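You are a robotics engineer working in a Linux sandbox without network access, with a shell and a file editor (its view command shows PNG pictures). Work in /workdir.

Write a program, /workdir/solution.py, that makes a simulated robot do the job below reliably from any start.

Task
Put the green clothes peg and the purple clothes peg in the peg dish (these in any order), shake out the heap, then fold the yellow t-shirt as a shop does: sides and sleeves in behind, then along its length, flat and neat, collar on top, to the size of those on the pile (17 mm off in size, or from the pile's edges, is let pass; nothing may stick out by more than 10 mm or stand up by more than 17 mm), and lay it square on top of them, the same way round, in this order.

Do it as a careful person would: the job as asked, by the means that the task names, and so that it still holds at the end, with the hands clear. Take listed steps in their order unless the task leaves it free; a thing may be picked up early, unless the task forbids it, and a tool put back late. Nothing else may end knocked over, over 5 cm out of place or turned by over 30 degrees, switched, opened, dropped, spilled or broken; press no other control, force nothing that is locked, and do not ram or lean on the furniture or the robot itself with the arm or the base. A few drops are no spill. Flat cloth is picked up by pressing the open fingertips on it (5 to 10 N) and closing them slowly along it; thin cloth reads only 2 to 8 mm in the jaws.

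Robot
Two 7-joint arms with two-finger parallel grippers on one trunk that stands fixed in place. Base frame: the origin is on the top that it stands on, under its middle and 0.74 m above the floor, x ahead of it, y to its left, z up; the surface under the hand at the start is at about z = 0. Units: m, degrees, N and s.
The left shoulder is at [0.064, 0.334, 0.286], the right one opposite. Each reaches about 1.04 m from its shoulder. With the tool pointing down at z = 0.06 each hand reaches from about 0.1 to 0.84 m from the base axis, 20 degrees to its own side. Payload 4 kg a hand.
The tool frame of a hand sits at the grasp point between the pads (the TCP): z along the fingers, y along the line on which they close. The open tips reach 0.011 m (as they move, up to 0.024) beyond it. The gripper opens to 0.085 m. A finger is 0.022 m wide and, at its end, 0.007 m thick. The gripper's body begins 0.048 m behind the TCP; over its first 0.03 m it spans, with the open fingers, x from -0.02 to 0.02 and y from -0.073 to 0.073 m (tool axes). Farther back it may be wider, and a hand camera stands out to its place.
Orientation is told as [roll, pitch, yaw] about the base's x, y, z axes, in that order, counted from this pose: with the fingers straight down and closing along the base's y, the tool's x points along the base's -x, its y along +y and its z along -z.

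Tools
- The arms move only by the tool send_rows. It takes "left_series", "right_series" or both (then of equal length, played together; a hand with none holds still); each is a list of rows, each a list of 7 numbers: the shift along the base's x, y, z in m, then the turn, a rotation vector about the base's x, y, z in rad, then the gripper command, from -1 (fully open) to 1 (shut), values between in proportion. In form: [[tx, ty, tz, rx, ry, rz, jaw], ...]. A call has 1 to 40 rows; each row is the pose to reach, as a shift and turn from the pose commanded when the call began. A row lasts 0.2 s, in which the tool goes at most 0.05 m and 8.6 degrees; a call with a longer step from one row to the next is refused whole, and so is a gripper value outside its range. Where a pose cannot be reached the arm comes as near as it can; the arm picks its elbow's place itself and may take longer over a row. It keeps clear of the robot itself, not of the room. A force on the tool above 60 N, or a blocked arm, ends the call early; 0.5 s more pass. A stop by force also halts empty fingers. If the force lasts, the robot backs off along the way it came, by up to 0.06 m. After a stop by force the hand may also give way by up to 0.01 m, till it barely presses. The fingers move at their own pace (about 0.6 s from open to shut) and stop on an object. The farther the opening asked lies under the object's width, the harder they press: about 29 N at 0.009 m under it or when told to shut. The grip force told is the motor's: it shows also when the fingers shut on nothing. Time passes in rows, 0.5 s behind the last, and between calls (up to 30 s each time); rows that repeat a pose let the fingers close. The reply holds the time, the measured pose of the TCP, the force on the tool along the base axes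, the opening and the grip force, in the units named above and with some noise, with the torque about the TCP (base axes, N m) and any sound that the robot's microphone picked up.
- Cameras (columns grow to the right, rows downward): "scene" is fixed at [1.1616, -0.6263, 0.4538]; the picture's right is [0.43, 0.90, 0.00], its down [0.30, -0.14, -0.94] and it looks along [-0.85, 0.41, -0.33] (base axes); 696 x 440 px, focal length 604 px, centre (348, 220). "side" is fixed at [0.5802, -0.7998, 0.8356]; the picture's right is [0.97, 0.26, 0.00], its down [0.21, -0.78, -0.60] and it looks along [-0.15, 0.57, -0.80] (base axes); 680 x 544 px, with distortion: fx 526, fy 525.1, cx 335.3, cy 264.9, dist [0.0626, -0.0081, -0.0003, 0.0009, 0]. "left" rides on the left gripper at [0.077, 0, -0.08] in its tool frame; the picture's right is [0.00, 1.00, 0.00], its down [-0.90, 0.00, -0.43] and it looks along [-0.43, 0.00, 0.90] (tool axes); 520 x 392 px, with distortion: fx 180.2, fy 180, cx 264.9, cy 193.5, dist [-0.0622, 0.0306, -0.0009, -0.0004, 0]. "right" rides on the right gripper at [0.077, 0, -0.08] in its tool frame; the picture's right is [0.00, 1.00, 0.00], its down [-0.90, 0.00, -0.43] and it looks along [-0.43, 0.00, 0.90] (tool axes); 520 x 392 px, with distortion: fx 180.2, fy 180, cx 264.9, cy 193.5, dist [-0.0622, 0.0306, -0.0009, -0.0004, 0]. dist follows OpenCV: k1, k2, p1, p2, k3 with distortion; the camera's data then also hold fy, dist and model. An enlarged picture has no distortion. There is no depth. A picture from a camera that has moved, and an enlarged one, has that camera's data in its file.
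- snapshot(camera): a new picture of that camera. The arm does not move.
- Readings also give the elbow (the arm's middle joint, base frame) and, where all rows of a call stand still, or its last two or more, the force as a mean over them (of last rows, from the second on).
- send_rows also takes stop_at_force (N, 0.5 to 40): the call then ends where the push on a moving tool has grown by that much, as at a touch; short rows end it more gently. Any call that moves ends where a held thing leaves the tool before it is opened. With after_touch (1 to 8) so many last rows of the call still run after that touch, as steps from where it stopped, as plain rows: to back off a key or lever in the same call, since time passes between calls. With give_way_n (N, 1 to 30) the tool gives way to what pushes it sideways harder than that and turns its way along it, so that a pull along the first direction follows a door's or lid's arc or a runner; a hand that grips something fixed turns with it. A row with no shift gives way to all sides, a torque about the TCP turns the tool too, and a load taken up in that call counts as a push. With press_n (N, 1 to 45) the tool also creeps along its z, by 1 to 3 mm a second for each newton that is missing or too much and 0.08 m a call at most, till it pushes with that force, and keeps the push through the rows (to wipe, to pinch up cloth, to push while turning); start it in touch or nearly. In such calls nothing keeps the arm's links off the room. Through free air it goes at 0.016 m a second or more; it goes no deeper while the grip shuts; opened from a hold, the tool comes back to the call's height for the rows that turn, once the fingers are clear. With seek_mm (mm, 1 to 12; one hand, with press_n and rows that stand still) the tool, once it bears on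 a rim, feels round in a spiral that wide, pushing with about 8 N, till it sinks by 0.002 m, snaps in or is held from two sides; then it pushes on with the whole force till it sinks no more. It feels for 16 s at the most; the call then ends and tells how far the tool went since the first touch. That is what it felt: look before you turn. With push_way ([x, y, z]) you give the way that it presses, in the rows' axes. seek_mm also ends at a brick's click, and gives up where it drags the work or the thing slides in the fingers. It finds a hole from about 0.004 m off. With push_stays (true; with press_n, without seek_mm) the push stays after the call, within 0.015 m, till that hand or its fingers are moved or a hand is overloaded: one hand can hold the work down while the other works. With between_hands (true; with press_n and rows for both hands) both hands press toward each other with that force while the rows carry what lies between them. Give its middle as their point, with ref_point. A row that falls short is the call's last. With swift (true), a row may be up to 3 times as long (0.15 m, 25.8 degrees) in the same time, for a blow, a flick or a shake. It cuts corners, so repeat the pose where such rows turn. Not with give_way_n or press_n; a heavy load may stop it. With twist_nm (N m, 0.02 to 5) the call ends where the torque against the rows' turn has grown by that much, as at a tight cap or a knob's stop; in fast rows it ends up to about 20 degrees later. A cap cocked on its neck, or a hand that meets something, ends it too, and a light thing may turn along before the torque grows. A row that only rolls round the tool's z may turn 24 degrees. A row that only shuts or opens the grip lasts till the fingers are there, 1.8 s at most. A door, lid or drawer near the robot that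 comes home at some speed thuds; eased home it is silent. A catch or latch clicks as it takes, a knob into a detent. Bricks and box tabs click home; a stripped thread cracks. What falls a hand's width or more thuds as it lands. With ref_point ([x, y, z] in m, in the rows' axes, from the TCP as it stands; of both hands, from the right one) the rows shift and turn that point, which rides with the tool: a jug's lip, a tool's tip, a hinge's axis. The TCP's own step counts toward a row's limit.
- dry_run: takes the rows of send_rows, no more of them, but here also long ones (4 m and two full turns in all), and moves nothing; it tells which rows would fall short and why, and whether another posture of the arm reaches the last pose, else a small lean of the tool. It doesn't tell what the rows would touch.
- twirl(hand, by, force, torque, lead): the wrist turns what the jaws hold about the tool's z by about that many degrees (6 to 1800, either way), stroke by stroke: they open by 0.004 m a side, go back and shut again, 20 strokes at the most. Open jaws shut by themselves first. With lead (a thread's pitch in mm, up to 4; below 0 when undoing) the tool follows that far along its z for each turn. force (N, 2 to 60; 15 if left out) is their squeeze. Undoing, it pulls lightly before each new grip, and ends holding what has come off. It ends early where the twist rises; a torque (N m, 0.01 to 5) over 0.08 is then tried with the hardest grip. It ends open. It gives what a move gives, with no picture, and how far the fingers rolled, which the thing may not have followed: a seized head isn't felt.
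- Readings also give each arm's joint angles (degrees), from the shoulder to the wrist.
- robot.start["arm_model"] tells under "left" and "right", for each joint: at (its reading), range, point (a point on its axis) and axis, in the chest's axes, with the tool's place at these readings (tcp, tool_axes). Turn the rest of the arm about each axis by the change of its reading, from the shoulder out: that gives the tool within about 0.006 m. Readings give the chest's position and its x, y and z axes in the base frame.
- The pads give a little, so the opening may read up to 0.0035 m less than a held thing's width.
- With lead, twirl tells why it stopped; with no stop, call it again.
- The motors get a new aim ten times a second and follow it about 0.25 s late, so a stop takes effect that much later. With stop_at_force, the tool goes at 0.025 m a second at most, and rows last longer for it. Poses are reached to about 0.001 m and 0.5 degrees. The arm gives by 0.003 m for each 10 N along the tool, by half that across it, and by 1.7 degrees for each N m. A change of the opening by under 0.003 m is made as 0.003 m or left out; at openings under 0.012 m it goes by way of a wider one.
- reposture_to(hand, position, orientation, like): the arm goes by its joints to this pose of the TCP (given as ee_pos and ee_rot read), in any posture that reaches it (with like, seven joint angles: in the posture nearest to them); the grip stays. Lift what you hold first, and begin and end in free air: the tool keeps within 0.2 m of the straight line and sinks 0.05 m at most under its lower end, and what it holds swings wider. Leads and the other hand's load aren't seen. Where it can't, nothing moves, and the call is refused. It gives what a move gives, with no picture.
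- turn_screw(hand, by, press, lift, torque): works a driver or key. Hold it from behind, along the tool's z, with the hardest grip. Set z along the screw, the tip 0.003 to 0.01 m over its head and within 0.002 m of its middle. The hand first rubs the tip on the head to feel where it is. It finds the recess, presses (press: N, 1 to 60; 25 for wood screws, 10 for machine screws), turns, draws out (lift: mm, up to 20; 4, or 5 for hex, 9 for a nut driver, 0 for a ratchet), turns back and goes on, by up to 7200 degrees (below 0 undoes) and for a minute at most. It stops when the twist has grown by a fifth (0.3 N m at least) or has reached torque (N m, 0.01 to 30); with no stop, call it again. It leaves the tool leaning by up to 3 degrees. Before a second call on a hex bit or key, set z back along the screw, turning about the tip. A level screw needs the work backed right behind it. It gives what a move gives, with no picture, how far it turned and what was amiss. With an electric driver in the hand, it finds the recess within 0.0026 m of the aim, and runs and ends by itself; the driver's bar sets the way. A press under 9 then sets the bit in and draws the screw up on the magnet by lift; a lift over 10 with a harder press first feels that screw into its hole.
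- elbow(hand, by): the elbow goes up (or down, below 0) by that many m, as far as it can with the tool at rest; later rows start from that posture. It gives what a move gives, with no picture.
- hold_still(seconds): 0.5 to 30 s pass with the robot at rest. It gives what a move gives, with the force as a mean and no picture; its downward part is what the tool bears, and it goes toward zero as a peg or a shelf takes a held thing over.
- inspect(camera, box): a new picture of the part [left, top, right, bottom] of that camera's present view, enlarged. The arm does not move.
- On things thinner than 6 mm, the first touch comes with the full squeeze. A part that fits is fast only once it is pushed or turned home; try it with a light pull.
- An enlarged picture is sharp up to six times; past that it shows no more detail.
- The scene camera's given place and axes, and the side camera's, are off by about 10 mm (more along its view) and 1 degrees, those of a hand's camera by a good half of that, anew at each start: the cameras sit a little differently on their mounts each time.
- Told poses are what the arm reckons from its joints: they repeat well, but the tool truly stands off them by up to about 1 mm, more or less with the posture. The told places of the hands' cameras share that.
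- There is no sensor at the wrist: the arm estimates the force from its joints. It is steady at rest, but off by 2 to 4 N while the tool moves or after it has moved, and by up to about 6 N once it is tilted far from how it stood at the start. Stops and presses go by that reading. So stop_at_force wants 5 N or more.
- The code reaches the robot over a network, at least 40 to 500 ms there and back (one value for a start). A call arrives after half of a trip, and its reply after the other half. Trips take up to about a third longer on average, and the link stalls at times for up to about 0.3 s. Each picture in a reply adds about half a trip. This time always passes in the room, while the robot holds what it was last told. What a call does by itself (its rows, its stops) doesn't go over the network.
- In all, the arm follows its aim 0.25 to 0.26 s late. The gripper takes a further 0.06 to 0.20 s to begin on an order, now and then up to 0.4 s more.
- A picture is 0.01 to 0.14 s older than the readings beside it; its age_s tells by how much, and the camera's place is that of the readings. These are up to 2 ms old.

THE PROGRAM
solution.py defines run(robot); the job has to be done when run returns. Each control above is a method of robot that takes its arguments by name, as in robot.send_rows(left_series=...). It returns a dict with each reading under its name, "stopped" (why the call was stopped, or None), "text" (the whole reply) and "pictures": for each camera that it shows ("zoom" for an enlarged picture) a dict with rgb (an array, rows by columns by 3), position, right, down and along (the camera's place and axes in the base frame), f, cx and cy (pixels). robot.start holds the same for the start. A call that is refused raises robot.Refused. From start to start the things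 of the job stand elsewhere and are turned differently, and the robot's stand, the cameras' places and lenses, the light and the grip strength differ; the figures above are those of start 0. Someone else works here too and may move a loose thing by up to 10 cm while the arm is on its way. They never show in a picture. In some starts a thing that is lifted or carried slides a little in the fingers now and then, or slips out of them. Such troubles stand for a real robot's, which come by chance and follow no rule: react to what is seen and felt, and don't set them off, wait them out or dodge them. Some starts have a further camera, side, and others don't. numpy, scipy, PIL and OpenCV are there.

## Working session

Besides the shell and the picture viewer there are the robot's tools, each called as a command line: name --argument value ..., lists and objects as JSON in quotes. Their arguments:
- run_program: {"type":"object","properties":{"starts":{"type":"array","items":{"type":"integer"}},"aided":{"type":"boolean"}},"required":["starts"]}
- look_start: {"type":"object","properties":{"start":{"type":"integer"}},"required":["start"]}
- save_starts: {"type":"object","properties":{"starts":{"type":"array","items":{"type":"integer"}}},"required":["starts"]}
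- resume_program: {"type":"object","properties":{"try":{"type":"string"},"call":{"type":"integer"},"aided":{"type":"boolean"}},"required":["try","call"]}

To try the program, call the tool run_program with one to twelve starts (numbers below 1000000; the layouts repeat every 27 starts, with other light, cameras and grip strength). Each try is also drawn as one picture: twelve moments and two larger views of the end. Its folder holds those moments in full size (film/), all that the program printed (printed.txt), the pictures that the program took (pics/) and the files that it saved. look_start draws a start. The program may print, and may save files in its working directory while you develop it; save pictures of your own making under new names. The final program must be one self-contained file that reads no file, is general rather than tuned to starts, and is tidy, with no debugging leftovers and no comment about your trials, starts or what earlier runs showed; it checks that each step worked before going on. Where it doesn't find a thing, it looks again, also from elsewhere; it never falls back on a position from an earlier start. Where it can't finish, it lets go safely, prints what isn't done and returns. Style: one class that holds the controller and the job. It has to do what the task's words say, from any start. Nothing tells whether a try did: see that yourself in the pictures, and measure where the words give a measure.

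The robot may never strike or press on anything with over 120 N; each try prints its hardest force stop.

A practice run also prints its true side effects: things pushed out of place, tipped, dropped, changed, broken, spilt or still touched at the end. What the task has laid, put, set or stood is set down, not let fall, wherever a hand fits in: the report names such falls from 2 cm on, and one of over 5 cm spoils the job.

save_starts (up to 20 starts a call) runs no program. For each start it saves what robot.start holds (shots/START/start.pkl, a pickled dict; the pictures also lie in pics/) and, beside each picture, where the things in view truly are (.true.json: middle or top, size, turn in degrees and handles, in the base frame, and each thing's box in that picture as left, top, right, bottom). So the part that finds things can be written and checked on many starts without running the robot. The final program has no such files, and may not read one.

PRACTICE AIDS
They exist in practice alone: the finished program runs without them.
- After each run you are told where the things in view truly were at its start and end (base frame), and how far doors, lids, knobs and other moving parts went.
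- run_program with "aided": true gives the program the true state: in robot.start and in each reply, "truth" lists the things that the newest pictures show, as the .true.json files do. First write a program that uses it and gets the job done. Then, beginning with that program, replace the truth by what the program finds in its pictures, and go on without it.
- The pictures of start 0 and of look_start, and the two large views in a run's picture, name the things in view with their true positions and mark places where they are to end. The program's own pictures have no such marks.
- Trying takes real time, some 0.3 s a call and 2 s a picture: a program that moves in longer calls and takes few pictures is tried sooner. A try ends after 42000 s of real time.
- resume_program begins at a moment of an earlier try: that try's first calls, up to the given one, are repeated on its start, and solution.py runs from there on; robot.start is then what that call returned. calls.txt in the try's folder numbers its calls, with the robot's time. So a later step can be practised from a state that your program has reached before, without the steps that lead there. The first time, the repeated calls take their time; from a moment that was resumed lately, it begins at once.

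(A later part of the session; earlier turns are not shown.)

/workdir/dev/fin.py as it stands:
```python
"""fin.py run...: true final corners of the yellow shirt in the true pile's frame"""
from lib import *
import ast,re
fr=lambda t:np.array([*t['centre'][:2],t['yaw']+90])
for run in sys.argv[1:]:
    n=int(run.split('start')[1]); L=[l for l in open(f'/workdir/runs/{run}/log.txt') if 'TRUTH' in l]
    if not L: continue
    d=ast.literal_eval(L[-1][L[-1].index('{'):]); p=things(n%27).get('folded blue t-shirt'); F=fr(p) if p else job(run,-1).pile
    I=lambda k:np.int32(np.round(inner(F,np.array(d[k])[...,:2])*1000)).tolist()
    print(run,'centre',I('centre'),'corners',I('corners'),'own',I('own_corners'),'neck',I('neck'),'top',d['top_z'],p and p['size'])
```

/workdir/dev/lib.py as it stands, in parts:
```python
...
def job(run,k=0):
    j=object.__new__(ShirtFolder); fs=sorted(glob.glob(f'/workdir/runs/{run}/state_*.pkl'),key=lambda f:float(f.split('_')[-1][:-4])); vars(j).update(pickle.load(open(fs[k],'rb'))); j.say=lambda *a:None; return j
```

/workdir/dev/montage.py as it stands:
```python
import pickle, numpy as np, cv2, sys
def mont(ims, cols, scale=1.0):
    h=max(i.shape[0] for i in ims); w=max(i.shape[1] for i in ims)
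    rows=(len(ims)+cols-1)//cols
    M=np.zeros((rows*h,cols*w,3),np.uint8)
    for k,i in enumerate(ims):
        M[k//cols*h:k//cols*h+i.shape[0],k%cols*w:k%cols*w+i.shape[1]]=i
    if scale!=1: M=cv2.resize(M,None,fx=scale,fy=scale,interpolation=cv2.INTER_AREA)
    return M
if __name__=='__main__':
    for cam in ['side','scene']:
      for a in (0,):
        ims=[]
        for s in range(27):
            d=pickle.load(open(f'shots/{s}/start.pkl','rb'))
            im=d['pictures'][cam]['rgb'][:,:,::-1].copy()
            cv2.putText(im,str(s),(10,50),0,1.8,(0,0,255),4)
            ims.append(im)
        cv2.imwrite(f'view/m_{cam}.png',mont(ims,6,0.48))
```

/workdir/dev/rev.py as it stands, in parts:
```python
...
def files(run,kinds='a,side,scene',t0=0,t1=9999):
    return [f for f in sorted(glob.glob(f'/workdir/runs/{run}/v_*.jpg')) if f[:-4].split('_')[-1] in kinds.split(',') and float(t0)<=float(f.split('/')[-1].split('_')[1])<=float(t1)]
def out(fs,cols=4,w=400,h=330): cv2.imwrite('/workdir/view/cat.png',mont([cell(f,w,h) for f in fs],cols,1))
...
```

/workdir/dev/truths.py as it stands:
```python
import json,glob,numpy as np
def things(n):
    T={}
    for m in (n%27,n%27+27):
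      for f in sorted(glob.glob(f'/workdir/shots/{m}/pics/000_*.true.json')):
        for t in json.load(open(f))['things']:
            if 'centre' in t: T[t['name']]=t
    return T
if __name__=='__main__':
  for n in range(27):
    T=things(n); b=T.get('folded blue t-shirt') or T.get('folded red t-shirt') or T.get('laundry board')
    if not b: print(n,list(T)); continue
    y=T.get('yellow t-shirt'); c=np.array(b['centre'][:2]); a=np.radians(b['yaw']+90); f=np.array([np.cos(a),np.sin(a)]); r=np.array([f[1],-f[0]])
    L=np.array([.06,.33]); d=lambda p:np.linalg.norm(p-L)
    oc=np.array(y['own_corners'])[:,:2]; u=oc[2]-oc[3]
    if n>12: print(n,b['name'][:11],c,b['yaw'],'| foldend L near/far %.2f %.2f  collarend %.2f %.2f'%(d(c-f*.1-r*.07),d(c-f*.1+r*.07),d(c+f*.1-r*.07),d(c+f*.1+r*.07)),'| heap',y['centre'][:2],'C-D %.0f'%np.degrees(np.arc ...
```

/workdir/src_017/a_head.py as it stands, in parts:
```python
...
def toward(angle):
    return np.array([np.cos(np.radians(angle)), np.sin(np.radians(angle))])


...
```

View /workdir/view/cat.png

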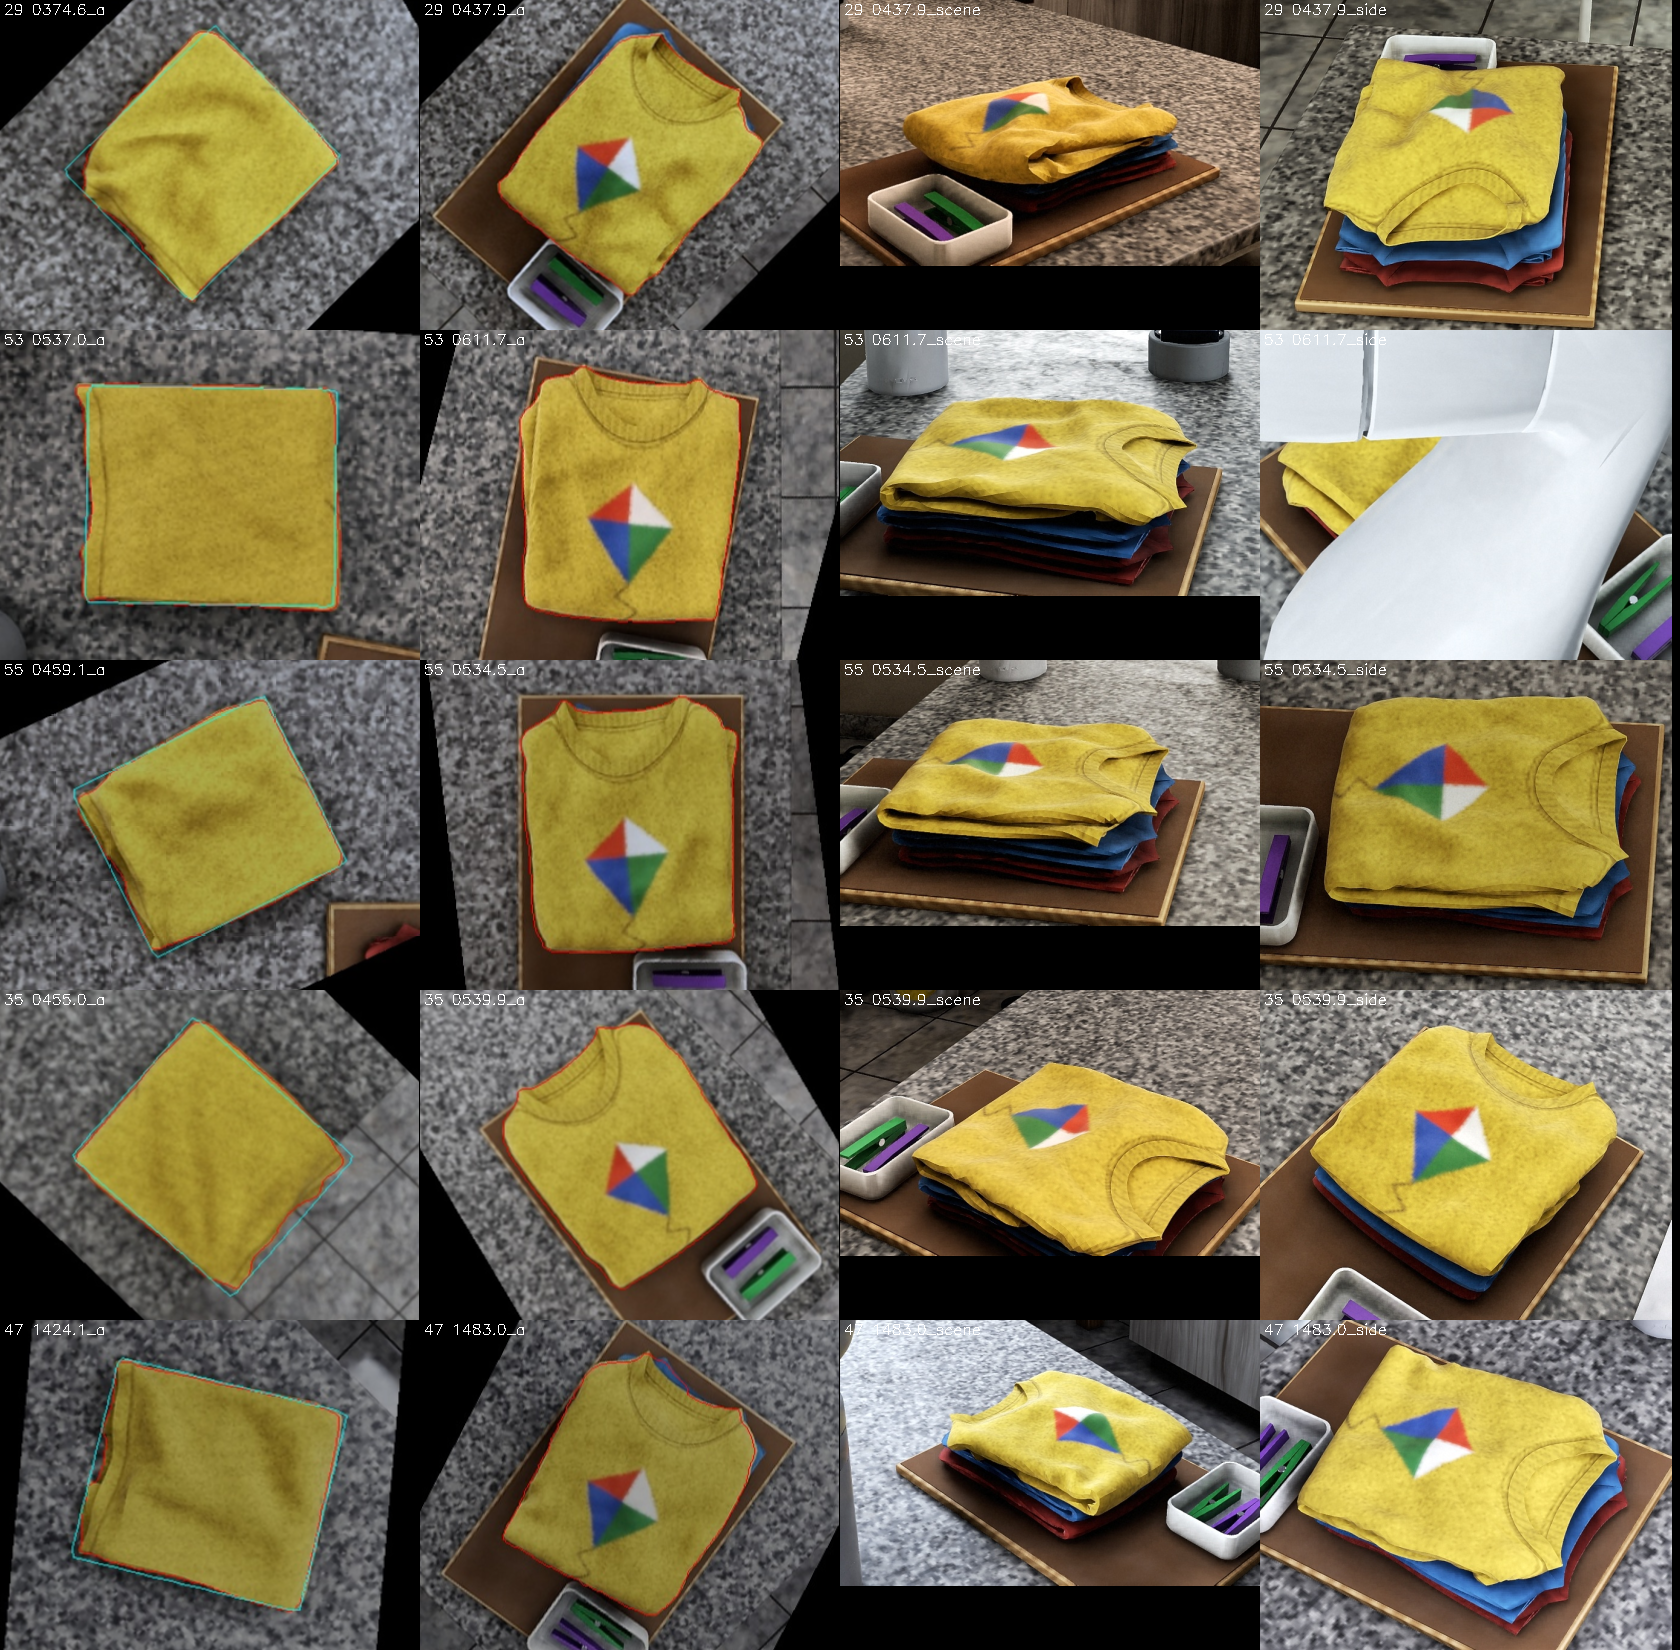

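```bash
cd /workdir/dev; cat lib.py; cat > stacks.py <<'E'
"""stacks.py run...: leans, forces and result of every stacking"""
from lib import *
import re,ast,glob
def poses(l):
    return {m[0]:(np.array(eval(m[1])),np.array(eval(m[2])),float(m[3]),eval(m[4])) for m in re.findall(r' ([lr]) (\[[^\]]*\]) F(\[[^\]]*\]) g([0-9.]*) J(\[[^\]]*\])',l)}
def rel(p): return int(p[3:5]@toward(p[5])),int(p[3:5]@toward(p[5]+90))
for run in sys.argv[1:]:
    L=open(f'/workdir/runs/{run}/log.txt').read().split('\n')
    for i,l in enumerate(L):
        if '] placed' not in l: continue
        j=max(k for k in range(i) if '] packet' in L[k]); seg=L[j:i]
        pin=[poses(x) for x in seg if '    pinch' in x][-1]; lay=[poses(x) for x in seg if re.search('    (turn_over|stack) ',x)][-1]; r=[poses(x) for x in seg if '    release' in x][0]
        print(run,int(run.split('start')[1])%27,re.sub(' +',' ',L[j].split('packet')[1])[-42:-14],'|',np.int32(np.round(np.array(re.search(r'placed \[([^\]]*)\]',l)[1].split(),float)*1000)),'SHORT'*any('SHORT' in x for x in seg))
        for h in 'lr': print('    ',h,'grip',rel(pin[h][0]),pin[h][2],'lay',rel(lay[h][0]),lay[h][1],lay[h][2],'rel',rel(r[h][0]),r[h][1],'J3',lay[h][3][2])
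E
python3 stacks.py $(ls ../runs | grep -E '^01[5-7]_')
```

```text
import sys,glob,json,os,pickle,time,numpy as np,cv2
sys.path.insert(0,'/workdir/dev')
from geo import load
from truths import things
from montage import mont
exec(compile(''.join(open(f).read() for f in sorted(glob.glob('/workdir/src/*.py'))),'solution.py','exec'),globals())
np.set_printoptions(suppress=True,precision=3,linewidth=220)
def show(ims,cols,scale=1,name='cat'): cv2.imwrite(f'/workdir/view/{name}.png',mont([np.ascontiguousarray(np.uint8(np.clip(i,0,255))[:,:,::-1]) for i in ims],cols,scale))
def pics(run,kind=None):
    out=[];hand=None
    for f in sorted(glob.glob(f'/workdir/runs/{run}/pics/*.png')):
        k=f[:-4].split('_')[-1]
        if k in HANDS: hand=k
        if k in HANDS+('zoom',) and not f.split('/')[-1].startswith('000') and (kind is None or (k=='zoom')==(kind=='zoom')): out.append((f,hand))
    return out
def shot(fh,gap=OPEN): return {**load(fh[0]),'hand':fh[1],'gap':gap}
def job(run,k=0):
    j=object.__new__(ShirtFolder); fs=sorted(glob.glob(f'/workdir/runs/{run}/state_*.pkl'),key=lambda f:float(f.split('_')[-1][:-4])); vars(j).update(pickle.load(open(fs[k],'rb'))); j.say=lambda *a:None; return j
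015_start120 12 2.3528] [0.1856 0.2306] 1.63 | [-3  1] 
     l grip (0, 10) 0.0096 lay (-12, -12) [0.1 1.7 4. ] 0.008 rel (-12, 0) [-0.4  1.   2.1] J3 4
     r grip (18, 9) 0.0084 lay (5, -41) [-1.7  2.1 10.3] 0.008 rel (6, 0) [0.1 1.9 5.5] J3 -22
015_start120 12 2.3528] [0.1856 0.2306] 1.63 | [0 2] 
     l grip (0, 10) 0.0096 lay (-12, -12) [0.1 1.7 4. ] 0.008 rel (-12, 0) [-0.4  1.   2.1] J3 4
     r grip (18, 9) 0.0084 lay (5, -41) [-1.7  2.1 10.3] 0.008 rel (6, 0) [0.1 1.9 5.5] J3 -22
015_start120 12 2.3528] [0.1856 0.2306] 1.63 | [0 2] 
     l grip (0, 10) 0.0096 lay (-12, -12) [0.1 1.7 4. ] 0.008 rel (-12, 0) [-0.4  1.   2.1] J3 4
     r grip (18, 9) 0.0084 lay (5, -41) [-1.7  2.1 10.3] 0.008 rel (6, 0) [0.1 1.9 5.5] J3 -22
015_start140 5 1.0099] [0.1678 0.2333] 2.33 | [4 5] 
     l grip (18, 10) 0.0069 lay (5, 0) [-1.1  2.6  8.5] 0.0063 rel (5, 0) [-2.6  3.3  8.8] J3 9
     r grip (-17, 9) 0.0072 lay (-23, -36) [-0.2  0.7  8.4] 0.0051 rel (-36, 0) [-3.2  0.4  6.4] J3 -57
015_start140 5 1.0099] [0.1678 0.2333] 2.33 | [5 6] 
     l grip (18, 10) 0.0069 lay (5, 0) [-1.1  2.6  8.5] 0.0063 rel (5, 0) [-2.6  3.3  8.8] J3 9
     r grip (-17, 9) 0.0072 lay (-23, -36) [-0.2  0.7  8.4] 0.0051 rel (-36, 0) [-3.2  0.4  6.4] J3 -57
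015_start140 5 1.0099] [0.1678 0.2333] 2.33 | [5 2] 
     l grip (18, 10) 0.0069 lay (5, 0) [-1.1  2.6  8.5] 0.0063 rel (5, 0) [-2.6  3.3  8.8] J3 9
     r grip (-17, 9) 0.0072 lay (-23, -36) [-0.2  0.7  8.4] 0.0051 rel (-36, 0) [-3.2  0.4  6.4] J3 -57
015_start85 4 3.7432] [0.1833 0.2252] 1.89 | [2 8] 
     l grip (18, 10) 0.0096 lay (17, -21) [-0.3 -0.2 11.1] 0.0087 rel (12, 0) [-1.4  0.7  5.4] J3 16
     r grip (-11, 10) 0.0087 lay (-17, -45) [1.5 2.1 6.7] 0.0081 rel (-18, 0) [1.  0.1 3.7] J3 -58
015_start85 4 3.7432] [0.1833 0.2252] 1.89 | [ 2 11] 
     l grip (18, 10) 0.0096 lay (17, -21) [-0.3 -0.2 11.1] 0.0087 rel (12, 0) [-1.4  0.7  5.4] J3 16
     r grip (-11, 10) 0.0087 lay (-17, -45) [1.5 2.1 6.7] 0.0081 rel (-18, 0) [1.  0.1 3.7] J3 -58
015_start85 4 3.7432] [0.1833 0.2252] 1.89 | [ 2 10] 
     l grip (18, 10) 0.0096 lay (17, -21) [-0.3 -0.2 11.1] 0.0087 rel (12, 0) [-1.4  0.7  5.4] J3 16
     r grip (-11, 10) 0.0087 lay (-17, -45) [1.5 2.1 6.7] 0.0081 rel (-18, 0) [1.  0.1 3.7] J3 -58
016_start144 9 7.8581] [0.1909 0.2149] 1.72 | [-5 -5 -1 -3] 
     l grip (-11, 9) 0.008 lay (-12, -13) [ 3.9  0.2 10.9] 0.0072 rel (-12, 0) [3.3 1.  6.6] J3 -27
     r grip (11, 9) 0.0084 lay (11, -31) [-2.   1.9  8.5] 0.0076 rel (12, 0) [-1.4  1.2  5.9] J3 -8
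016_start144 9 7.8581] [0.1909 0.2149] 1.72 | [-5 -3  2 -3] 
     l grip (-11, 9) 0.008 lay (-12, -13) [ 3.9  0.2 10.9] 0.0072 rel (-12, 0) [3.3 1.  6.6] J3 -27
     r grip (11, 9) 0.0084 lay (11, -31) [-2.   1.9  8.5] 0.0076 rel (12, 0) [-1.4  1.2  5.9] J3 -8
016_start223 7 1.1796] [0.1918 0.2192] 2.31 | [ -4   0   1 -10] 
     l grip (0, 9) 0.0084 lay (11, 10) [-1.8 -0.1  6.9] 0.0077 rel (6, 5) [-2.   0.4  5.1] J3 -39
     r grip (-30, 10) 0.0084 lay (0, -31) [3.  2.7 6.6] 0.0081 rel (-12, 0) [0.3 1.5 8.7] J3 -26
016_start223 7 1.1796] [0.1918 0.2192] 2.31 | [ -2   1   2 -10] 
     l grip (0, 9) 0.0084 lay (11, 10) [-1.8 -0.1  6.9] 0.0077 rel (6, 5) [-2.   0.4  5.1] J3 -39
     r grip (-30, 10) 0.0084 lay (0, -31) [3.  2.7 6.6] 0.0081 rel (-12, 0) [0.3 1.5 8.7] J3 -26
016_start27 0 1.528 ] [0.1927 0.2184] 1.75 | [-11   5   0 -11] 
     l grip (0, 10) 0.0087 lay (-29, 0) [3.3 1.5 6.4] 0.0084 rel (-29, 0) [1.  1.5 4.7] J3 1
     r grip (23, 9) 0.0075 lay (5, -25) [-2.4  3.2  7.2] 0.0072 rel (6, 0) [-1.9  1.3  6.9] J3 -4
016_start27 0 1.528 ] [0.1927 0.2184] 1.75 | [-10   3   3 -12] 
     l grip (0, 10) 0.0087 lay (-29, 0) [3.3 1.5 6.4] 0.0084 rel (-29, 0) [1.  1.5 4.7] J3 1
     r grip (23, 9) 0.0075 lay (5, -25) [-2.4  3.2  7.2] 0.0072 rel (6, 0) [-1.9  1.3  6.9] J3 -4
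016_start31 4 8.3981] [0.1972 0.2081] 1.45 | [-6  3 11  0] 
     l grip (17, 9) 0.009 lay (18, -18) [-2.6  1.4 11.1] 0.0083 rel (12, 0) [-1.3 -0.1 11.4] J3 13
     r grip (-5, 9) 0.0083 lay (-11, -25) [-0.1  2.2  7.3] 0.008 rel (-12, 0) [1.4 0.7 1.7] J3 -44
016_start31 4 8.3981] [0.1972 0.2081] 1.45 | [-6  2 13  0] 
     l grip (17, 9) 0.009 lay (18, -18) [-2.6  1.4 11.1] 0.0083 rel (12, 0) [-1.3 -0.1 11.4] J3 13
     r grip (-5, 9) 0.0083 lay (-11, -25) [-0.1  2.2  7.3] 0.008 rel (-12, 0) [1.4 0.7 1.7] J3 -44
016_start48 21 6.7848] [0.1911 0.2132] 1.68 | [-7 -6 -5 -7] 
     l grip (18, 10) 0.0088 lay (11, -1) [-0.3  0.6  6.3] 0.0076 rel (11, 0) [1.5 2.3 6.3] J3 0
     r grip (-6, 10) 0.0096 lay (-6, -25) [-1.   1.5  7.6] 0.008 rel (-11, 0) [-2.8  1.4  6.9] J3 -32
016_start48 21 6.7848] [0.1911 0.2132] 1.68 | [-5 -6 -2 -7] 
     l grip (18, 10) 0.0088 lay (11, -1) [-0.3  0.6  6.3] 0.0076 rel (11, 0) [1.5 2.3 6.3] J3 0
     r grip (-6, 10) 0.0096 lay (-6, -25) [-1.   1.5  7.6] 0.008 rel (-11, 0) [-2.8  1.4  6.9] J3 -32
017_start29 2 223.9984] [0.194 0.2139] 2.6 | [-16   6  17 -14] 
     l grip (-6, 10) 0.0084 lay (-45, 20) [1.3 2.9 7.7] 0.0076 rel (-54, 14) [-0.4  3.4  4.9] J3 4
     r grip (17, 10) 0.01 lay (0, -25) [-0.5  2.3 10.1] 0.0092 rel (0, 0) [-1.7  1.9 10.9] J3 -5
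017_start35 8 8.7056] [0.1929 0.2091] 2.77 | [-2  3 -6  2] 
     l grip (17, 10) 0.0092 lay (5, -13) [-1.6 -0.1  5.6] 0.0087 rel (0, 0) [-1.8  1.3  8. ] J3 13
     r grip (-6, 9) 0.0087 lay (-29, -31) [-0.4  2.   4.7] 0.008 rel (-36, 0) [-1.7 -0.1  5.1] J3 -48
017_start47 20 8.8232] [0.1898 0.2143] 2.58 | [ -5   4 -74   5] SHORT
     l grip (-11, 9) 0.0082 lay (-14, 29) [1.2 0.4 0. ] 0.0071 rel (-17, 23) [1.7 2.5 0.2] J3 -37
     r grip (12, 9) 0.0095 lay (0, -25) [-0.8  1.5  1.7] 0.0088 rel (5, 0) [-0.3 -0.1 -0.2] J3 58
017_start47 20 66.2419] [0.1861 0.2116] 2.5 | [  0  -6  10 -14] SHORT
     l grip (-11, 10) 0.0075 lay (-14, 29) [2.  1.6 6.8] 0.0071 rel (-17, 30) [2.6 3.1 3.6] J3 -23
     r grip (12, 9) 0.0075 lay (0, -24) [-0.6  0.9  8.6] 0.0071 rel (0, 0) [0.8 1.8 1.8] J3 29
017_start53 26 9.003 ] [0.1895 0.2255] 2.34 | [ 0 -2 -6  2] 
     l grip (-11, 9) 0.0076 lay (-11, -13) [-0.7  0.6  7.2] 0.0067 rel (-12, 0) [-3.4 -0.4  4.2] J3 -110
     r grip (11, 10) 0.0076 lay (12, -30) [-0.7  2.1  7.5] 0.0067 rel (12, 0) [1.3 0.5 6.9] J3 -5
017_start55 1 6.6127] [0.1917 0.2139] 1.75 | [ 0 -6  4 -9] 
     l grip (0, 10) 0.0085 lay (-12, -12) [0.7 0.9 5.3] 0.008 rel (-12, 0) [-1.2  1.2  4.9] J3 -5
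     r grip (24, 10) 0.008 lay (12, -31) [-1.8  0.7  5.9] 0.0073 rel (12, 0) [-0.5 -0.3  4.9] J3 -19
```

```bash
cd /workdir; grep -n "packet" -A22 runs/017_start53/log.txt | cut -c1-420 | sed -n 1,18p; cd dev; python3 - <<'E'
import rev,glob
fs=[]
for r in ('017_start53','017_start55','017_start35','017_start29','016_start27','016_start31','016_start48','016_start144'):
    f=rev.files(r,'a,side,scene')
    a=[x[:-6] for x in f if x.endswith('_a.jpg')]
    h=[x for x in f if not any(x.startswith(y) for y in a)]
    last=h[-1].rsplit('_',1)[0]
    fs+=[x for x in h if x.startswith(last)]
rev.out(fs,4,420,330)
E
```

```text
187:[4930s t=547.2] packet [  0.5487   0.1362 179.003 ] [0.1895 0.2255] 2.3452922433466483
188-[4971s t=561.5]    go 15 l [0.318, 0.219, 0.085, -10.207, -11.824, 89.003, 0.054] F[-3.2, -0.9, -0.3] g0.0537 J[-4, 24, -15, 127, -11, 38, 90] r [0.32, 0.062, 0.085, -9.79, 12.172, 89.003, 0.054] F[1.3, 0.3, -0.9] g0.0543 J[44, 34, -1, 102, -22, 43, -120]
189-[4977s t=562.8] edge left 45 7.0
190-[4979s t=562.8] edge right 37 5.0
191-[4990s t=565.0]    pinch 2 l [0.304, 0.202, 0.038, -10.207, -11.824, 89.003, 0.054] F[-1.4, -1.3, 1.3] g0.0537 J[-1, 30, -16, 131, -11, 26, 88] r [0.307, 0.078, 0.038, -9.685, 18.171, 89.003, 0.054] F[1.0, -1.2, -0.5] g0.0543 J[39, 39, -8, 109, -30, 28, -110]
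192-[5029s t=566.6]    pinch 4 l [0.304, 0.202, 0.008, -10.207, -11.824, 89.003, 0.054] F[-2.9, 0.3, 4.9] g0.054 J[-1, 36, -16, 132, -11, 20, 89] r [0.307, 0.078, 0.008, -9.79, 12.172, 89.003, 0.054] F[-0.5, 0.2, 3.0] g0.0543 J[46, 43, -2, 105, -26, 31, -116]
193-[5131s t=568.9]    pinch 5 l [0.277, 0.203, 0.003, -10.207, -11.824, 89.003, 0.0] F[2.4, -2.8, 12.0] g0.0076 J[-1, 34, -18, 136, -12, 17, 88] r [0.28, 0.079, 0.003, -9.79, 12.172, 89.003, 0.0] F[2.1, 0.5, 9.8] g0.0076 J[48, 41, -3, 108, -27, 29, -118]
194-[5211s t=571.2]    turn_over 4 l [0.231, 0.204, 0.1, -12.207, -11.789, 89.003, 0.0] F[-3.7, -1.4, -4.6] g0.0067 J[-5, 14, -22, 137, -14, 37, 86] r [0.234, 0.08, 0.1, 0.313, 17.997, 89.003, 0.0] F[1.6, 0.7, -1.0] g0.0073 J[61, 23, 2, 120, -26, 22, -127]
195-[5305s t=574.2]    turn_over 11 l [0.224, 0.138, 0.285, 6.323, -10.199, 121.797, 0.0] F[-5.3, -1.5, -2.7] g0.0067 J[-17, -24, -37, 119, -23, 71, 45] r [0.293, 0.036, 0.285, -9.484, 15.299, 121.797, 0.0] F[0.9, 0.7, -2.0] g0.0073 J[52, 13, 10, 93, -21, 71, -93]
196-[5435s t=577.3]    turn_over 11 l [0.361, -0.01, 0.244, 11.852, -1.88, 170.988, 0.0] F[-2.6, -0.3, 0.4] g0.0065 J[-77, -36, -97, 95, -35, 69, -5] r [0.484, -0.025, 0.244, -17.778, 2.819, 170.988, 0.0] F[-0.3, 0.1, -0.4] g0.0067 J[30, 43, 5, 52, -14, 99, -36]
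197-[5449s t=577.3] TRUTH {'centre': [0.423, -0.02, 0.171], 'corners': [[0.485, -0.077, 0.067], [0.514, -0.024, 0.232], [0.344, 0.005, 0.157], [0.313, -0.051, 0.079]], 'top_z': 0.271, 'own_corners': [[0.349, -0.021, 0.064], [0.459, -0.034, 0.055], [0.376, -0.007, 0.141], [0.477, -0.028, 0.159]], 'lies_open': 0.08, 'neck': [0.424, -0.009, 0.057]}
198-[5712s t=581.2]    turn_over 11 l [0.334, -0.178, 0.062, 13.888, 10.96, 170.988, 0.0] F[-0.7, 0.6, 7.2] g0.0067 J[-84, -68, -110, 66, -44, 76, -29] r [0.458, -0.192, 0.062, -6.996, 32.497, 170.988, 0.0] F[-0.7, 2.1, 7.5] g0.0067 J[-9, 40, -5, 107, -37, 50, 24]
199-[5915s t=583.4]    release 7 l [0.33, -0.208, 0.06, 11.852, -1.88, 170.988, 0.024] F[-3.4, -0.4, 4.2] g0.024 J[-83, -63, -113, 77, -53, 64, -22] r [0.453, -0.222, 0.06, -11.852, 1.88, 170.988, 0.024] F[1.3, 0.5, 6.9] g0.024 J[18, 37, 10, 99, -12, 55, -10]
200-[6010s t=585.6]    release 4 l [0.33, -0.208, 0.14, 11.852, -1.88, 170.988, 0.024] F[-3.1, -2.3, -1.6] g0.0235 J[-85, -53, -119, 72, -39, 67, -29] r [0.453, -0.222, 0.14, -11.852, 1.88, 170.988, 0.024] F[1.4, 0.8, -0.1] g0.024 J[19, 30, 11, 94, -10, 67, -12]
201-[6050s t=596.6]    go 9 l [0.4, 0.3, 0.328, 0.3, -0.099, 180.2, 0.024] F[-3.3, -1.0, -2.7] g0.0235 J[0, 4, -5, 93, 0, 82, -5] r [0.342, -0.119, 0.144, 0.0, 0.0, 170.988, 0.085] F[2.0, -0.3, -1.3] g0.0853 J[26, 18, -12, 116, 5, 45, -51]
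202-[6101s t=598.8]    pat 7 r [0.342, -0.119, 0.104, 0.0, 0.0, 170.988, 0.085] F[1.1, -0.4, -0.6] g0.0853 J[28, 23, -11, 120, 7, 37, -53]
203-[6145s t=601.0]    pat 7 r [0.334, -0.167, 0.104, 0.0, 0.0, 170.988, 0.085] F[1.3, -0.5, -0.3] g0.0853 J[22, 20, -10, 125, 6, 34, -46]
204-[6185s t=603.4]    pat 8 r [0.397, -0.177, 0.104, 0.0, 0.0, 170.988, 0.085] F[0.5, 0.2, -1.8] g0.0853 J[15, 25, -11, 116, 7, 39, -40]
```

View /workdir/view/cat.png

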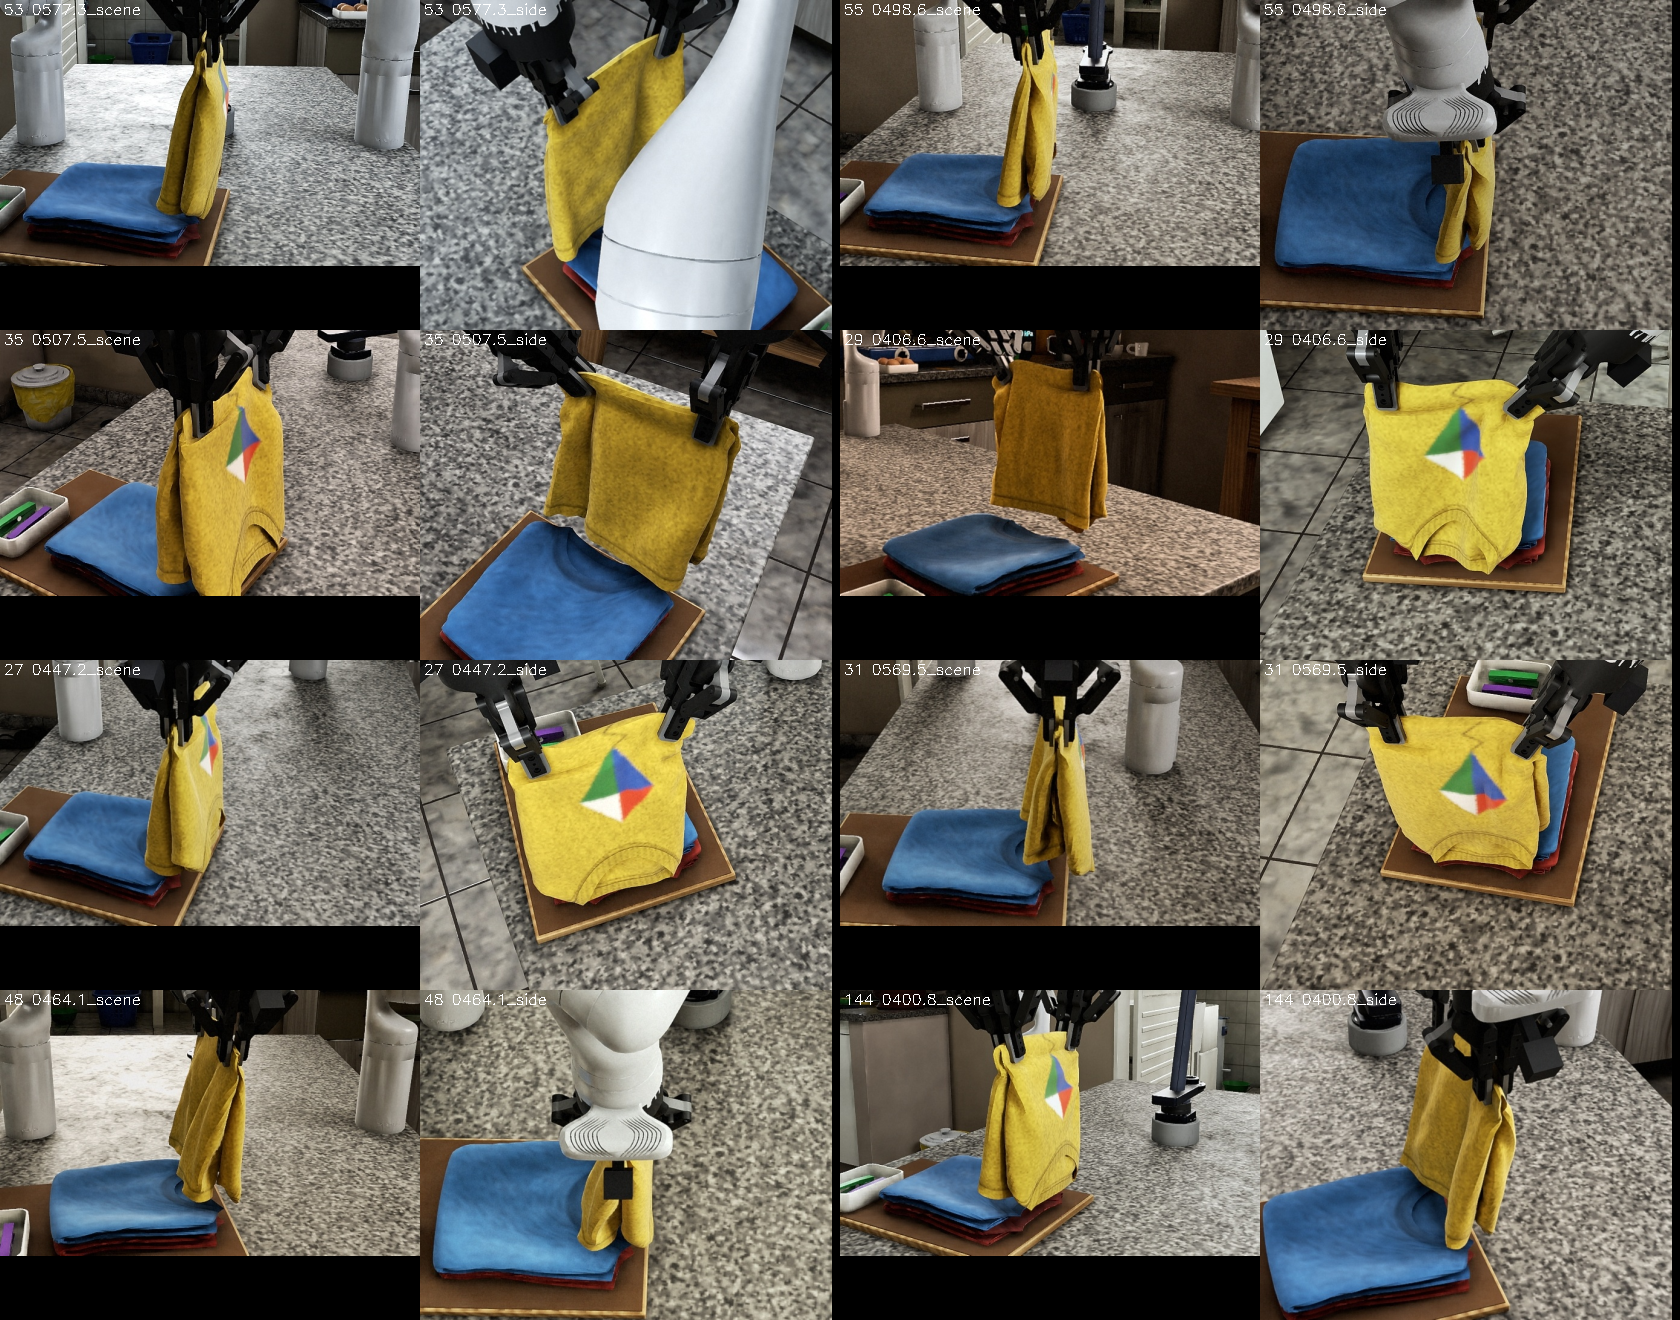

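```bash
cd /workdir/dev; grep -n "goal, turn = " ../src_01[567]/f_cloth.py | cut -c1-200; grep -n "(0.17, 0.19" ../src_01[567]/d_things.py | cut -c1-220; cat > stacks2.py <<'E'
"""stacks2.py run...: leans against the shift on the pile"""
from lib import *
import re,ast,glob
def poses(l):
    return {m[0]:(np.array(eval(m[1])),np.array(eval(m[2])),float(m[3]),eval(m[4])) for m in re.findall(r' ([lr]) (\[[^\]]*\]) F(\[[^\]]*\]) g([0-9.]*) J(\[[^\]]*\])',l)}
R=[]
for run in sys.argv[1:]:
    L=open(f'/workdir/runs/{run}/log.txt').read().split('\n'); pile=job(run,-1).pile; seen=set()
    for i,l in enumerate(L):
        if '] placed' not in l or 'False' in l: continue
        j=max(k for k in range(i) if '] packet' in L[k]); seg=L[j:i]
        if j in seen: continue
        seen.add(j)
        pin=[poses(x) for x in seg if '    pinch' in x][-1]; lay=[poses(x) for x in seg if re.search('    (turn_over|stack) ',x)][-1]
        e=np.array(re.search(r'placed \[([^\]]*)\]',l)[1].split(),float)*1000
        a=[];s=[]
        for h in 'lr':
            p,q=pin[h][0],lay[h][0]; sign=np.sign(toward(q[5])@toward(pile[2]-90))
            a.append(q[3:5]@toward(pile[2]+180)); s.append(sign*(q[3:5]@toward(q[5])-p[3:5]@toward(p[5])))
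        length=float(re.findall(r'\[([^\]]*)\]',L[j].split('packet')[1])[1].split()[1])
        sides=np.array(ast.literal_eval(re.search(r'\[\[.*?\]\]',l)[0])); mid=sides.mean(0); slant=np.degrees(np.polyfit(np.linspace(-80,47,6),mid,1)[0])
        print(f'{run:14s} along',np.int32(a),'side',np.int32(s),'len',length,'edges',np.int32(e),'shift y %.1f x %.1f slant %.1f'%((e[2]-e[3])/2,(e[1]-e[0])/2,slant)); R.append([np.mean(a),np.mean(s),(e[2]-e[3])/2,(e[1]-e[0])/2,length*1000-215,e[2],e[3]])
R=np.array(R); print('y',np.polyfit(R[:,0],R[:,2],1),'x',np.polyfit(R[:,1],R[:,3],1))
for k in 2,5,6:
    A=np.c_[R[:,0],R[:,4],np.ones(len(R))]; c=np.linalg.lstsq(A,R[:,k],rcond=None)[0]; print(k,c,R[:,k]-A@c)
E
python3 stacks2.py $(ls ../runs | grep -E '^01[6-7]_'); python3 fin.py $(ls ../runs | grep -E '^01[6-7]_')
```

```text
../src_016/f_cloth.py:358:        goal, turn = outer(self.pile, (0, self.knob('deep', DEEP) + 0.014 - PILE[1] / 2)), wrap(self.pile[2] + 180 - grips[0][2])
../src_017/f_cloth.py:374:        goal, turn = outer(self.pile, (0, DEEP + 0.014 - PILE[1] / 2)), wrap(self.pile[2] + 180 - grips[0][2])
../src_015/d_things.py:183:              ((0.17, 0.19, 0), (0.127, 0.166, 0.2), (0.07, 0.128, 0.5), (0.026, 0.071, 0.8), (0.005, 0.029, 1), (0, 0.008, 1))]
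../src_016/d_things.py:208:              ((0.17, 0.19, 0), (0.127, 0.166, 0.2), (0.07, 0.128, 0.5), (0.026, 0.071, 0.8), (0.005, 0.029, 1), (0, 0.008, 1))]
../src_017/d_things.py:210:              ((0.17, 0.19, 0), (0.127, 0.166, 5), (0.07, 0.128, 12), (0.026, 0.071, 20), (0.005, 0.029, 25), (0, 0.008, 25))]
016_start144   along [-13 -31] side [0 0] len 0.2149 edges [-4 -5 -1 -3] shift y 1.1 x -0.2 slant 1.3
016_start223   along [ 10 -31] side [-11 -29] len 0.2192 edges [ -3   0   1 -10] shift y 5.7 x 1.7 slant 0.3
016_start27    along [  0 -25] side [29 18] len 0.2184 edges [-11   4   0 -10] shift y 5.2 x 8.0 slant 4.2
016_start31    along [-18 -25] side [0 6] len 0.2081 edges [-5  2 10  0] shift y 5.1 x 4.3 slant 1.6
016_start48    along [ -1 -25] side [6 0] len 0.2132 edges [-7 -5 -4 -7] shift y 1.4 x 0.9 slant 1.0
017_start29    along [ 20 -25] side [39 18] len 0.2139 edges [-15   5  16 -14] shift y 15.4 x 10.6 slant 1.7
017_start35    along [-13 -31] side [11 23] len 0.2091 edges [-2  2 -6  1] shift y -4.1 x 2.5 slant 2.5
017_start47    along [ 29 -24] side [ 2 12] len 0.2116 edges [  0  -6  10 -13] shift y 11.8 x -3.3 slant -4.3
017_start53    along [-13 -31] side [0 0] len 0.2255 edges [ 0 -1 -6  1] shift y -3.8 x -0.6 slant -5.9
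017_start55    along [-13 -30] side [12 12] len 0.2139 edges [ 0 -5  4 -8] shift y 6.5 x -2.6 slant 0.4
y [ 0.533 12.215] x [0.169 0.855]
2 [ 0.526 -0.231 12.061] [ 0.58  -0.185  0.757  3.061 -4.293  4.333 -5.958 -2.121 -1.874  5.699]
5 [ 0.479 -0.548  9.242] [ 0.032 -1.155 -1.658  8.206 -8.707  7.89  -8.246 -1.985  0.94   4.684]
6 [ -0.573  -0.086 -14.879] [-1.129 -0.785 -3.172  2.084 -0.122 -0.775  3.67   2.257  4.687 -6.715]
016_start144 centre [0, -20] corners [[-85, -112], [85, -110], [44, 118], [-63, 110]] own [[-32, 73], [51, 74], [-43, -7], [55, -13]] neck [-8, 104] top 0.085 [0.189, 0.229, 0.021]
016_start190 centre [-293, 318] corners [[-230, 177], [-125, 269], [-375, 464], [-429, 414]] own [[-301, 267], [-189, 229], [-240, 182], [-386, 460]] neck [-381, 364] top 0.07 [0.189, 0.229, 0.021]
016_start223 centre [1, -20] corners [[91, -113], [80, 106], [-83, 80], [-83, -106]] own [[-63, 81], [34, 81], [-43, -31], [43, 17]] neck [26, 98] top 0.084 [0.189, 0.229, 0.021]
016_start27 centre [4, -22] corners [[84, -107], [94, 71], [-66, 88], [-82, -112]] own [[-34, 66], [60, 88], [-33, 26], [44, 8]] neck [5, 94] top 0.088 [0.189, 0.229, 0.021]
016_start31 centre [7, -24] corners [[-83, -112], [88, -122], [88, 86], [-61, 115]] own [[-28, 71], [71, 28], [-3, -18], [78, -1]] neck [-7, 109] top 0.089 [0.189, 0.229, 0.021]
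016_start48 centre [0, -15] corners [[-86, -99], [82, -110], [61, 112], [-82, 90]] own [[-36, 92], [56, 63], [-64, 20], [55, 15]] neck [7, 99] top 0.089 [0.189, 0.229, 0.021]
017_start147 centre [102, 442] corners [[132, 272], [182, 305], [54, 611], [10, 582]] own [[160, 335], [22, 549], [71, 580], [164, 283]] neck [113, 429] top 0.486 [0.189, 0.229, 0.021]
017_start29 centre [11, -36] corners [[-72, -137], [97, -122], [98, 76], [-68, 77]] own [[0, 28], [58, 51], [-17, 25], [40, -5]] neck [-1, 93] top 0.088 [0.189, 0.229, 0.021]
017_start35 centre [4, -10] corners [[86, -102], [93, 92], [-83, 99], [-86, -103]] own [[-39, 88], [70, 56], [-35, 24], [32, 23]] neck [5, 110] top 0.086 [0.189, 0.229, 0.021]
017_start47 centre [-2, -27] corners [[-78, -126], [89, -110], [58, 93], [-100, 62]] own [[-43, 63], [36, 73], [-49, -14], [-15, -1]] neck [-12, 88] top 0.089 [0.189, 0.229, 0.021]
017_start53 centre [2, -7] corners [[96, -94], [84, 103], [-93, 90], [-73, -106]] own [[-76, 89], [28, 93], [-50, 27], [58, 12]] neck [-5, 106] top 0.083 [0.189, 0.229, 0.021]
017_start55 centre [-2, -19] corners [[-81, -114], [89, -111], [96, 71], [-93, 76]] own [[-42, 83], [43, 82], [-50, 15], [51, 11]] neck [-7, 96] top 0.084 [0.189, 0.229, 0.021]
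```

```bash
cd /workdir/dev; W=200 ./lg 017_start147 | tail -52 | cut -c1-230
```

```text
[6517s t=640.7] shirt [ 0.1735 0.0818 41.0104] body [0.0692 0.1203 0.1602] sleeves 0.16023680059484688 hem False up True [(2.29, 0.26, 0.253, 111, 97, 0.094), (2.72, 0.332, 0.3, 104, 111, 0.008)]
[6528s t=640.7] lay 0.6490040188625172 [([ 0.4483, 0.1495, 133.1383]), ([ 0.2353, 0.3888, -46.8617])] [ 0.6668 0.2505 -165. ]
[6590s t=666.7] edge left 43 3.605551275463989
[6591s t=666.7] edge right 41 1.4142135623730951
[6828s t=676.9] span 0.3943442906618422
[7109s t=694.1] shirt [0.4714 0.1684 4.8339] body [0.0161 0.0723 0.087 ] sleeves 0.11621491468817255 hem False up True [(1.42, 0.286, 0.273, 85, 103, 0.106)]
[7113s t=694.1] lay 0.669932697667457 [([ 0.6669, 0.3616, -124.2332]), ([ 0.4678, 0.0462, 55.7668])] [0.2782 0.2 0. ]
[7148s t=706.6] edge left 42 1.4142135623730951
[7149s t=706.6] edge right 50 3.3839144678161843
[7466s t=718.1] span 0.47328295591443614
[7836s t=734.9] shirt [ 0.2164 0.01 51.7112] body [0.0382 0.1199 0.1621] sleeves 0.1621016793607012 hem True up True [(0.94, 0.3, 0.287, 93, 102, 0.116), (1.57, 0.32, 0.312, 71, 93, 0.013)]
[7839s t=734.9] lay 1.980602586725734 [([ 0.4871, 0.0966, 121.4117]), ([ 0.2718, -0.0589, 125.7622])] [ 0.5052 0.229 -150. ]
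[7879s t=752.2] edge left 42 1.0
[7881s t=752.2] edge right 41 1.0
[8142s t=765.1] span 0.298
[8328s t=781.0] shirt [ 0.5513 0.2441 215.2531] body [0.0134 0.0271 0.034 ] sleeves 0.06459530626461958 hem True up True [(0.7, 0.302, 0.292, 96, 88, 0.106), (2.08, 0.286, 0.26, 88, 138, 0.124)]
[8337s t=781.0] lay 3.5368346555046526 [([ 0.4439, 0.3452, 206.9386]), ([ 0.5794, 0.1129, 211.9338])] [ 0.2698 0.0835 30. ]
[8387s t=802.6] edge left 42 1.4142135623730951
[8388s t=802.6] edge right 42 1.0
[8578s t=811.8] span 0.29800000000000004
[8854s t=827.2] shirt [ 0.231 0.0567 29.9031] body [0.0093 0.0212 0.0234] sleeves 0.09196314473841942 hem True up False [(0.71, 0.302, 0.296, 87, 102, 0.122), (2.2, 0.308, 0.302, 102, 128, -0.002)]
[8868s t=827.2] lay 3.5113474695319713 [([ 0.1994, 0.2002, 33.8473]), ([ 0.3286, -0.0388, 30.7278])] [ 0.2698 0.0835 30. ]
[8928s t=853.1] edge left 43 2.0
[8930s t=853.1] edge right 39 2.0
[9327s t=865.2] span 0.29799999999999993
[9561s t=875.0] TROUBLE Traceback (most recent call last):
 File "solution.py", line 1485, in tidy_shirt
 return self.fold_shirt()
 ~~~~~~~~~~~~~~~^^
 File "solution.py", line 1469, in fold_shirt
 outline, shirt = self.spread()
 ~~~~~~~~~~~^^
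 File "solution.py", line 1307, in spread
 raise RuntimeError('the shirt does not lie flat')
RuntimeError: the shirt does not lie flat

[9645s t=877.9] TROUBLE Traceback (most recent call last):
 File "solution.py", line 1509, in run
 step()
 ~~~~^^
 File "solution.py", line 1485, in tidy_shirt
 return self.fold_shirt()
 ~~~~~~~~~~~~~~~^^
 File "solution.py", line 1467, in fold_shirt
 if getattr(self, 'again', 0) > 1: raise KeyError('end of test') # DEV
 ^^^^^^^^^^^^^^^^^^^^^^^^^^^^^
KeyError: 'end of test'

[3862s t=454.6] draw_out 7 l [0.618, 0.44, 0.42, 12.0, -0.008, 179.961, 0.0] F[-1.1, -2.7, 1.3] g0.0026 J[-1, 26, 2, 48, -2, 93, 2] r [0.618, -0.04, 0.42, 18.004, 5.988, 359.961, 0.0] F[-1.5, 3.7, -1.0] g0.002 J[25, 37, -33, 38, 2
[4854s t=507.0] draw_out 4 l [0.618, 0.44, 0.42, 12.0, -0.064, 179.696, 0.0] F[-2.7, -3.5, 0.6] g0.0023 J[-10, 28, 2, 45, -4, 95, 12] r [0.618, -0.04, 0.42, 18.032, 5.904, 179.696, 0.0] F[0.1, 3.1, -1.7] g0.0023 J[22, 33, -18, 40,
[6828s t=676.9] draw_out 4 l [0.276, 0.394, 0.42, 0.0, 0.0, 196.464, 0.0] F[-0.9, -1.5, 2.0] g0.002 J[-2, -11, 3, 91, 0, 100, -11] r [0.401, -0.069, 0.42, 5.754, 1.7, 196.464, 0.0] F[-0.5, 2.4, 0.3] g0.0026 J[32, 16, -17, 63, 8, 9
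[7466s t=718.1] draw_out 3 l [0.618, 0.44, 0.42, 11.993, -0.414, 178.024, 0.0] F[-2.5, -2.7, 1.8] g0.0023 J[-12, 28, 0, 44, -3, 96, 14] r [0.618, -0.04, 0.42, 18.196, 5.376, 178.024, 0.0] F[-0.7, 2.9, -0.4] g0.004 J[25, 32, -11, 4
```

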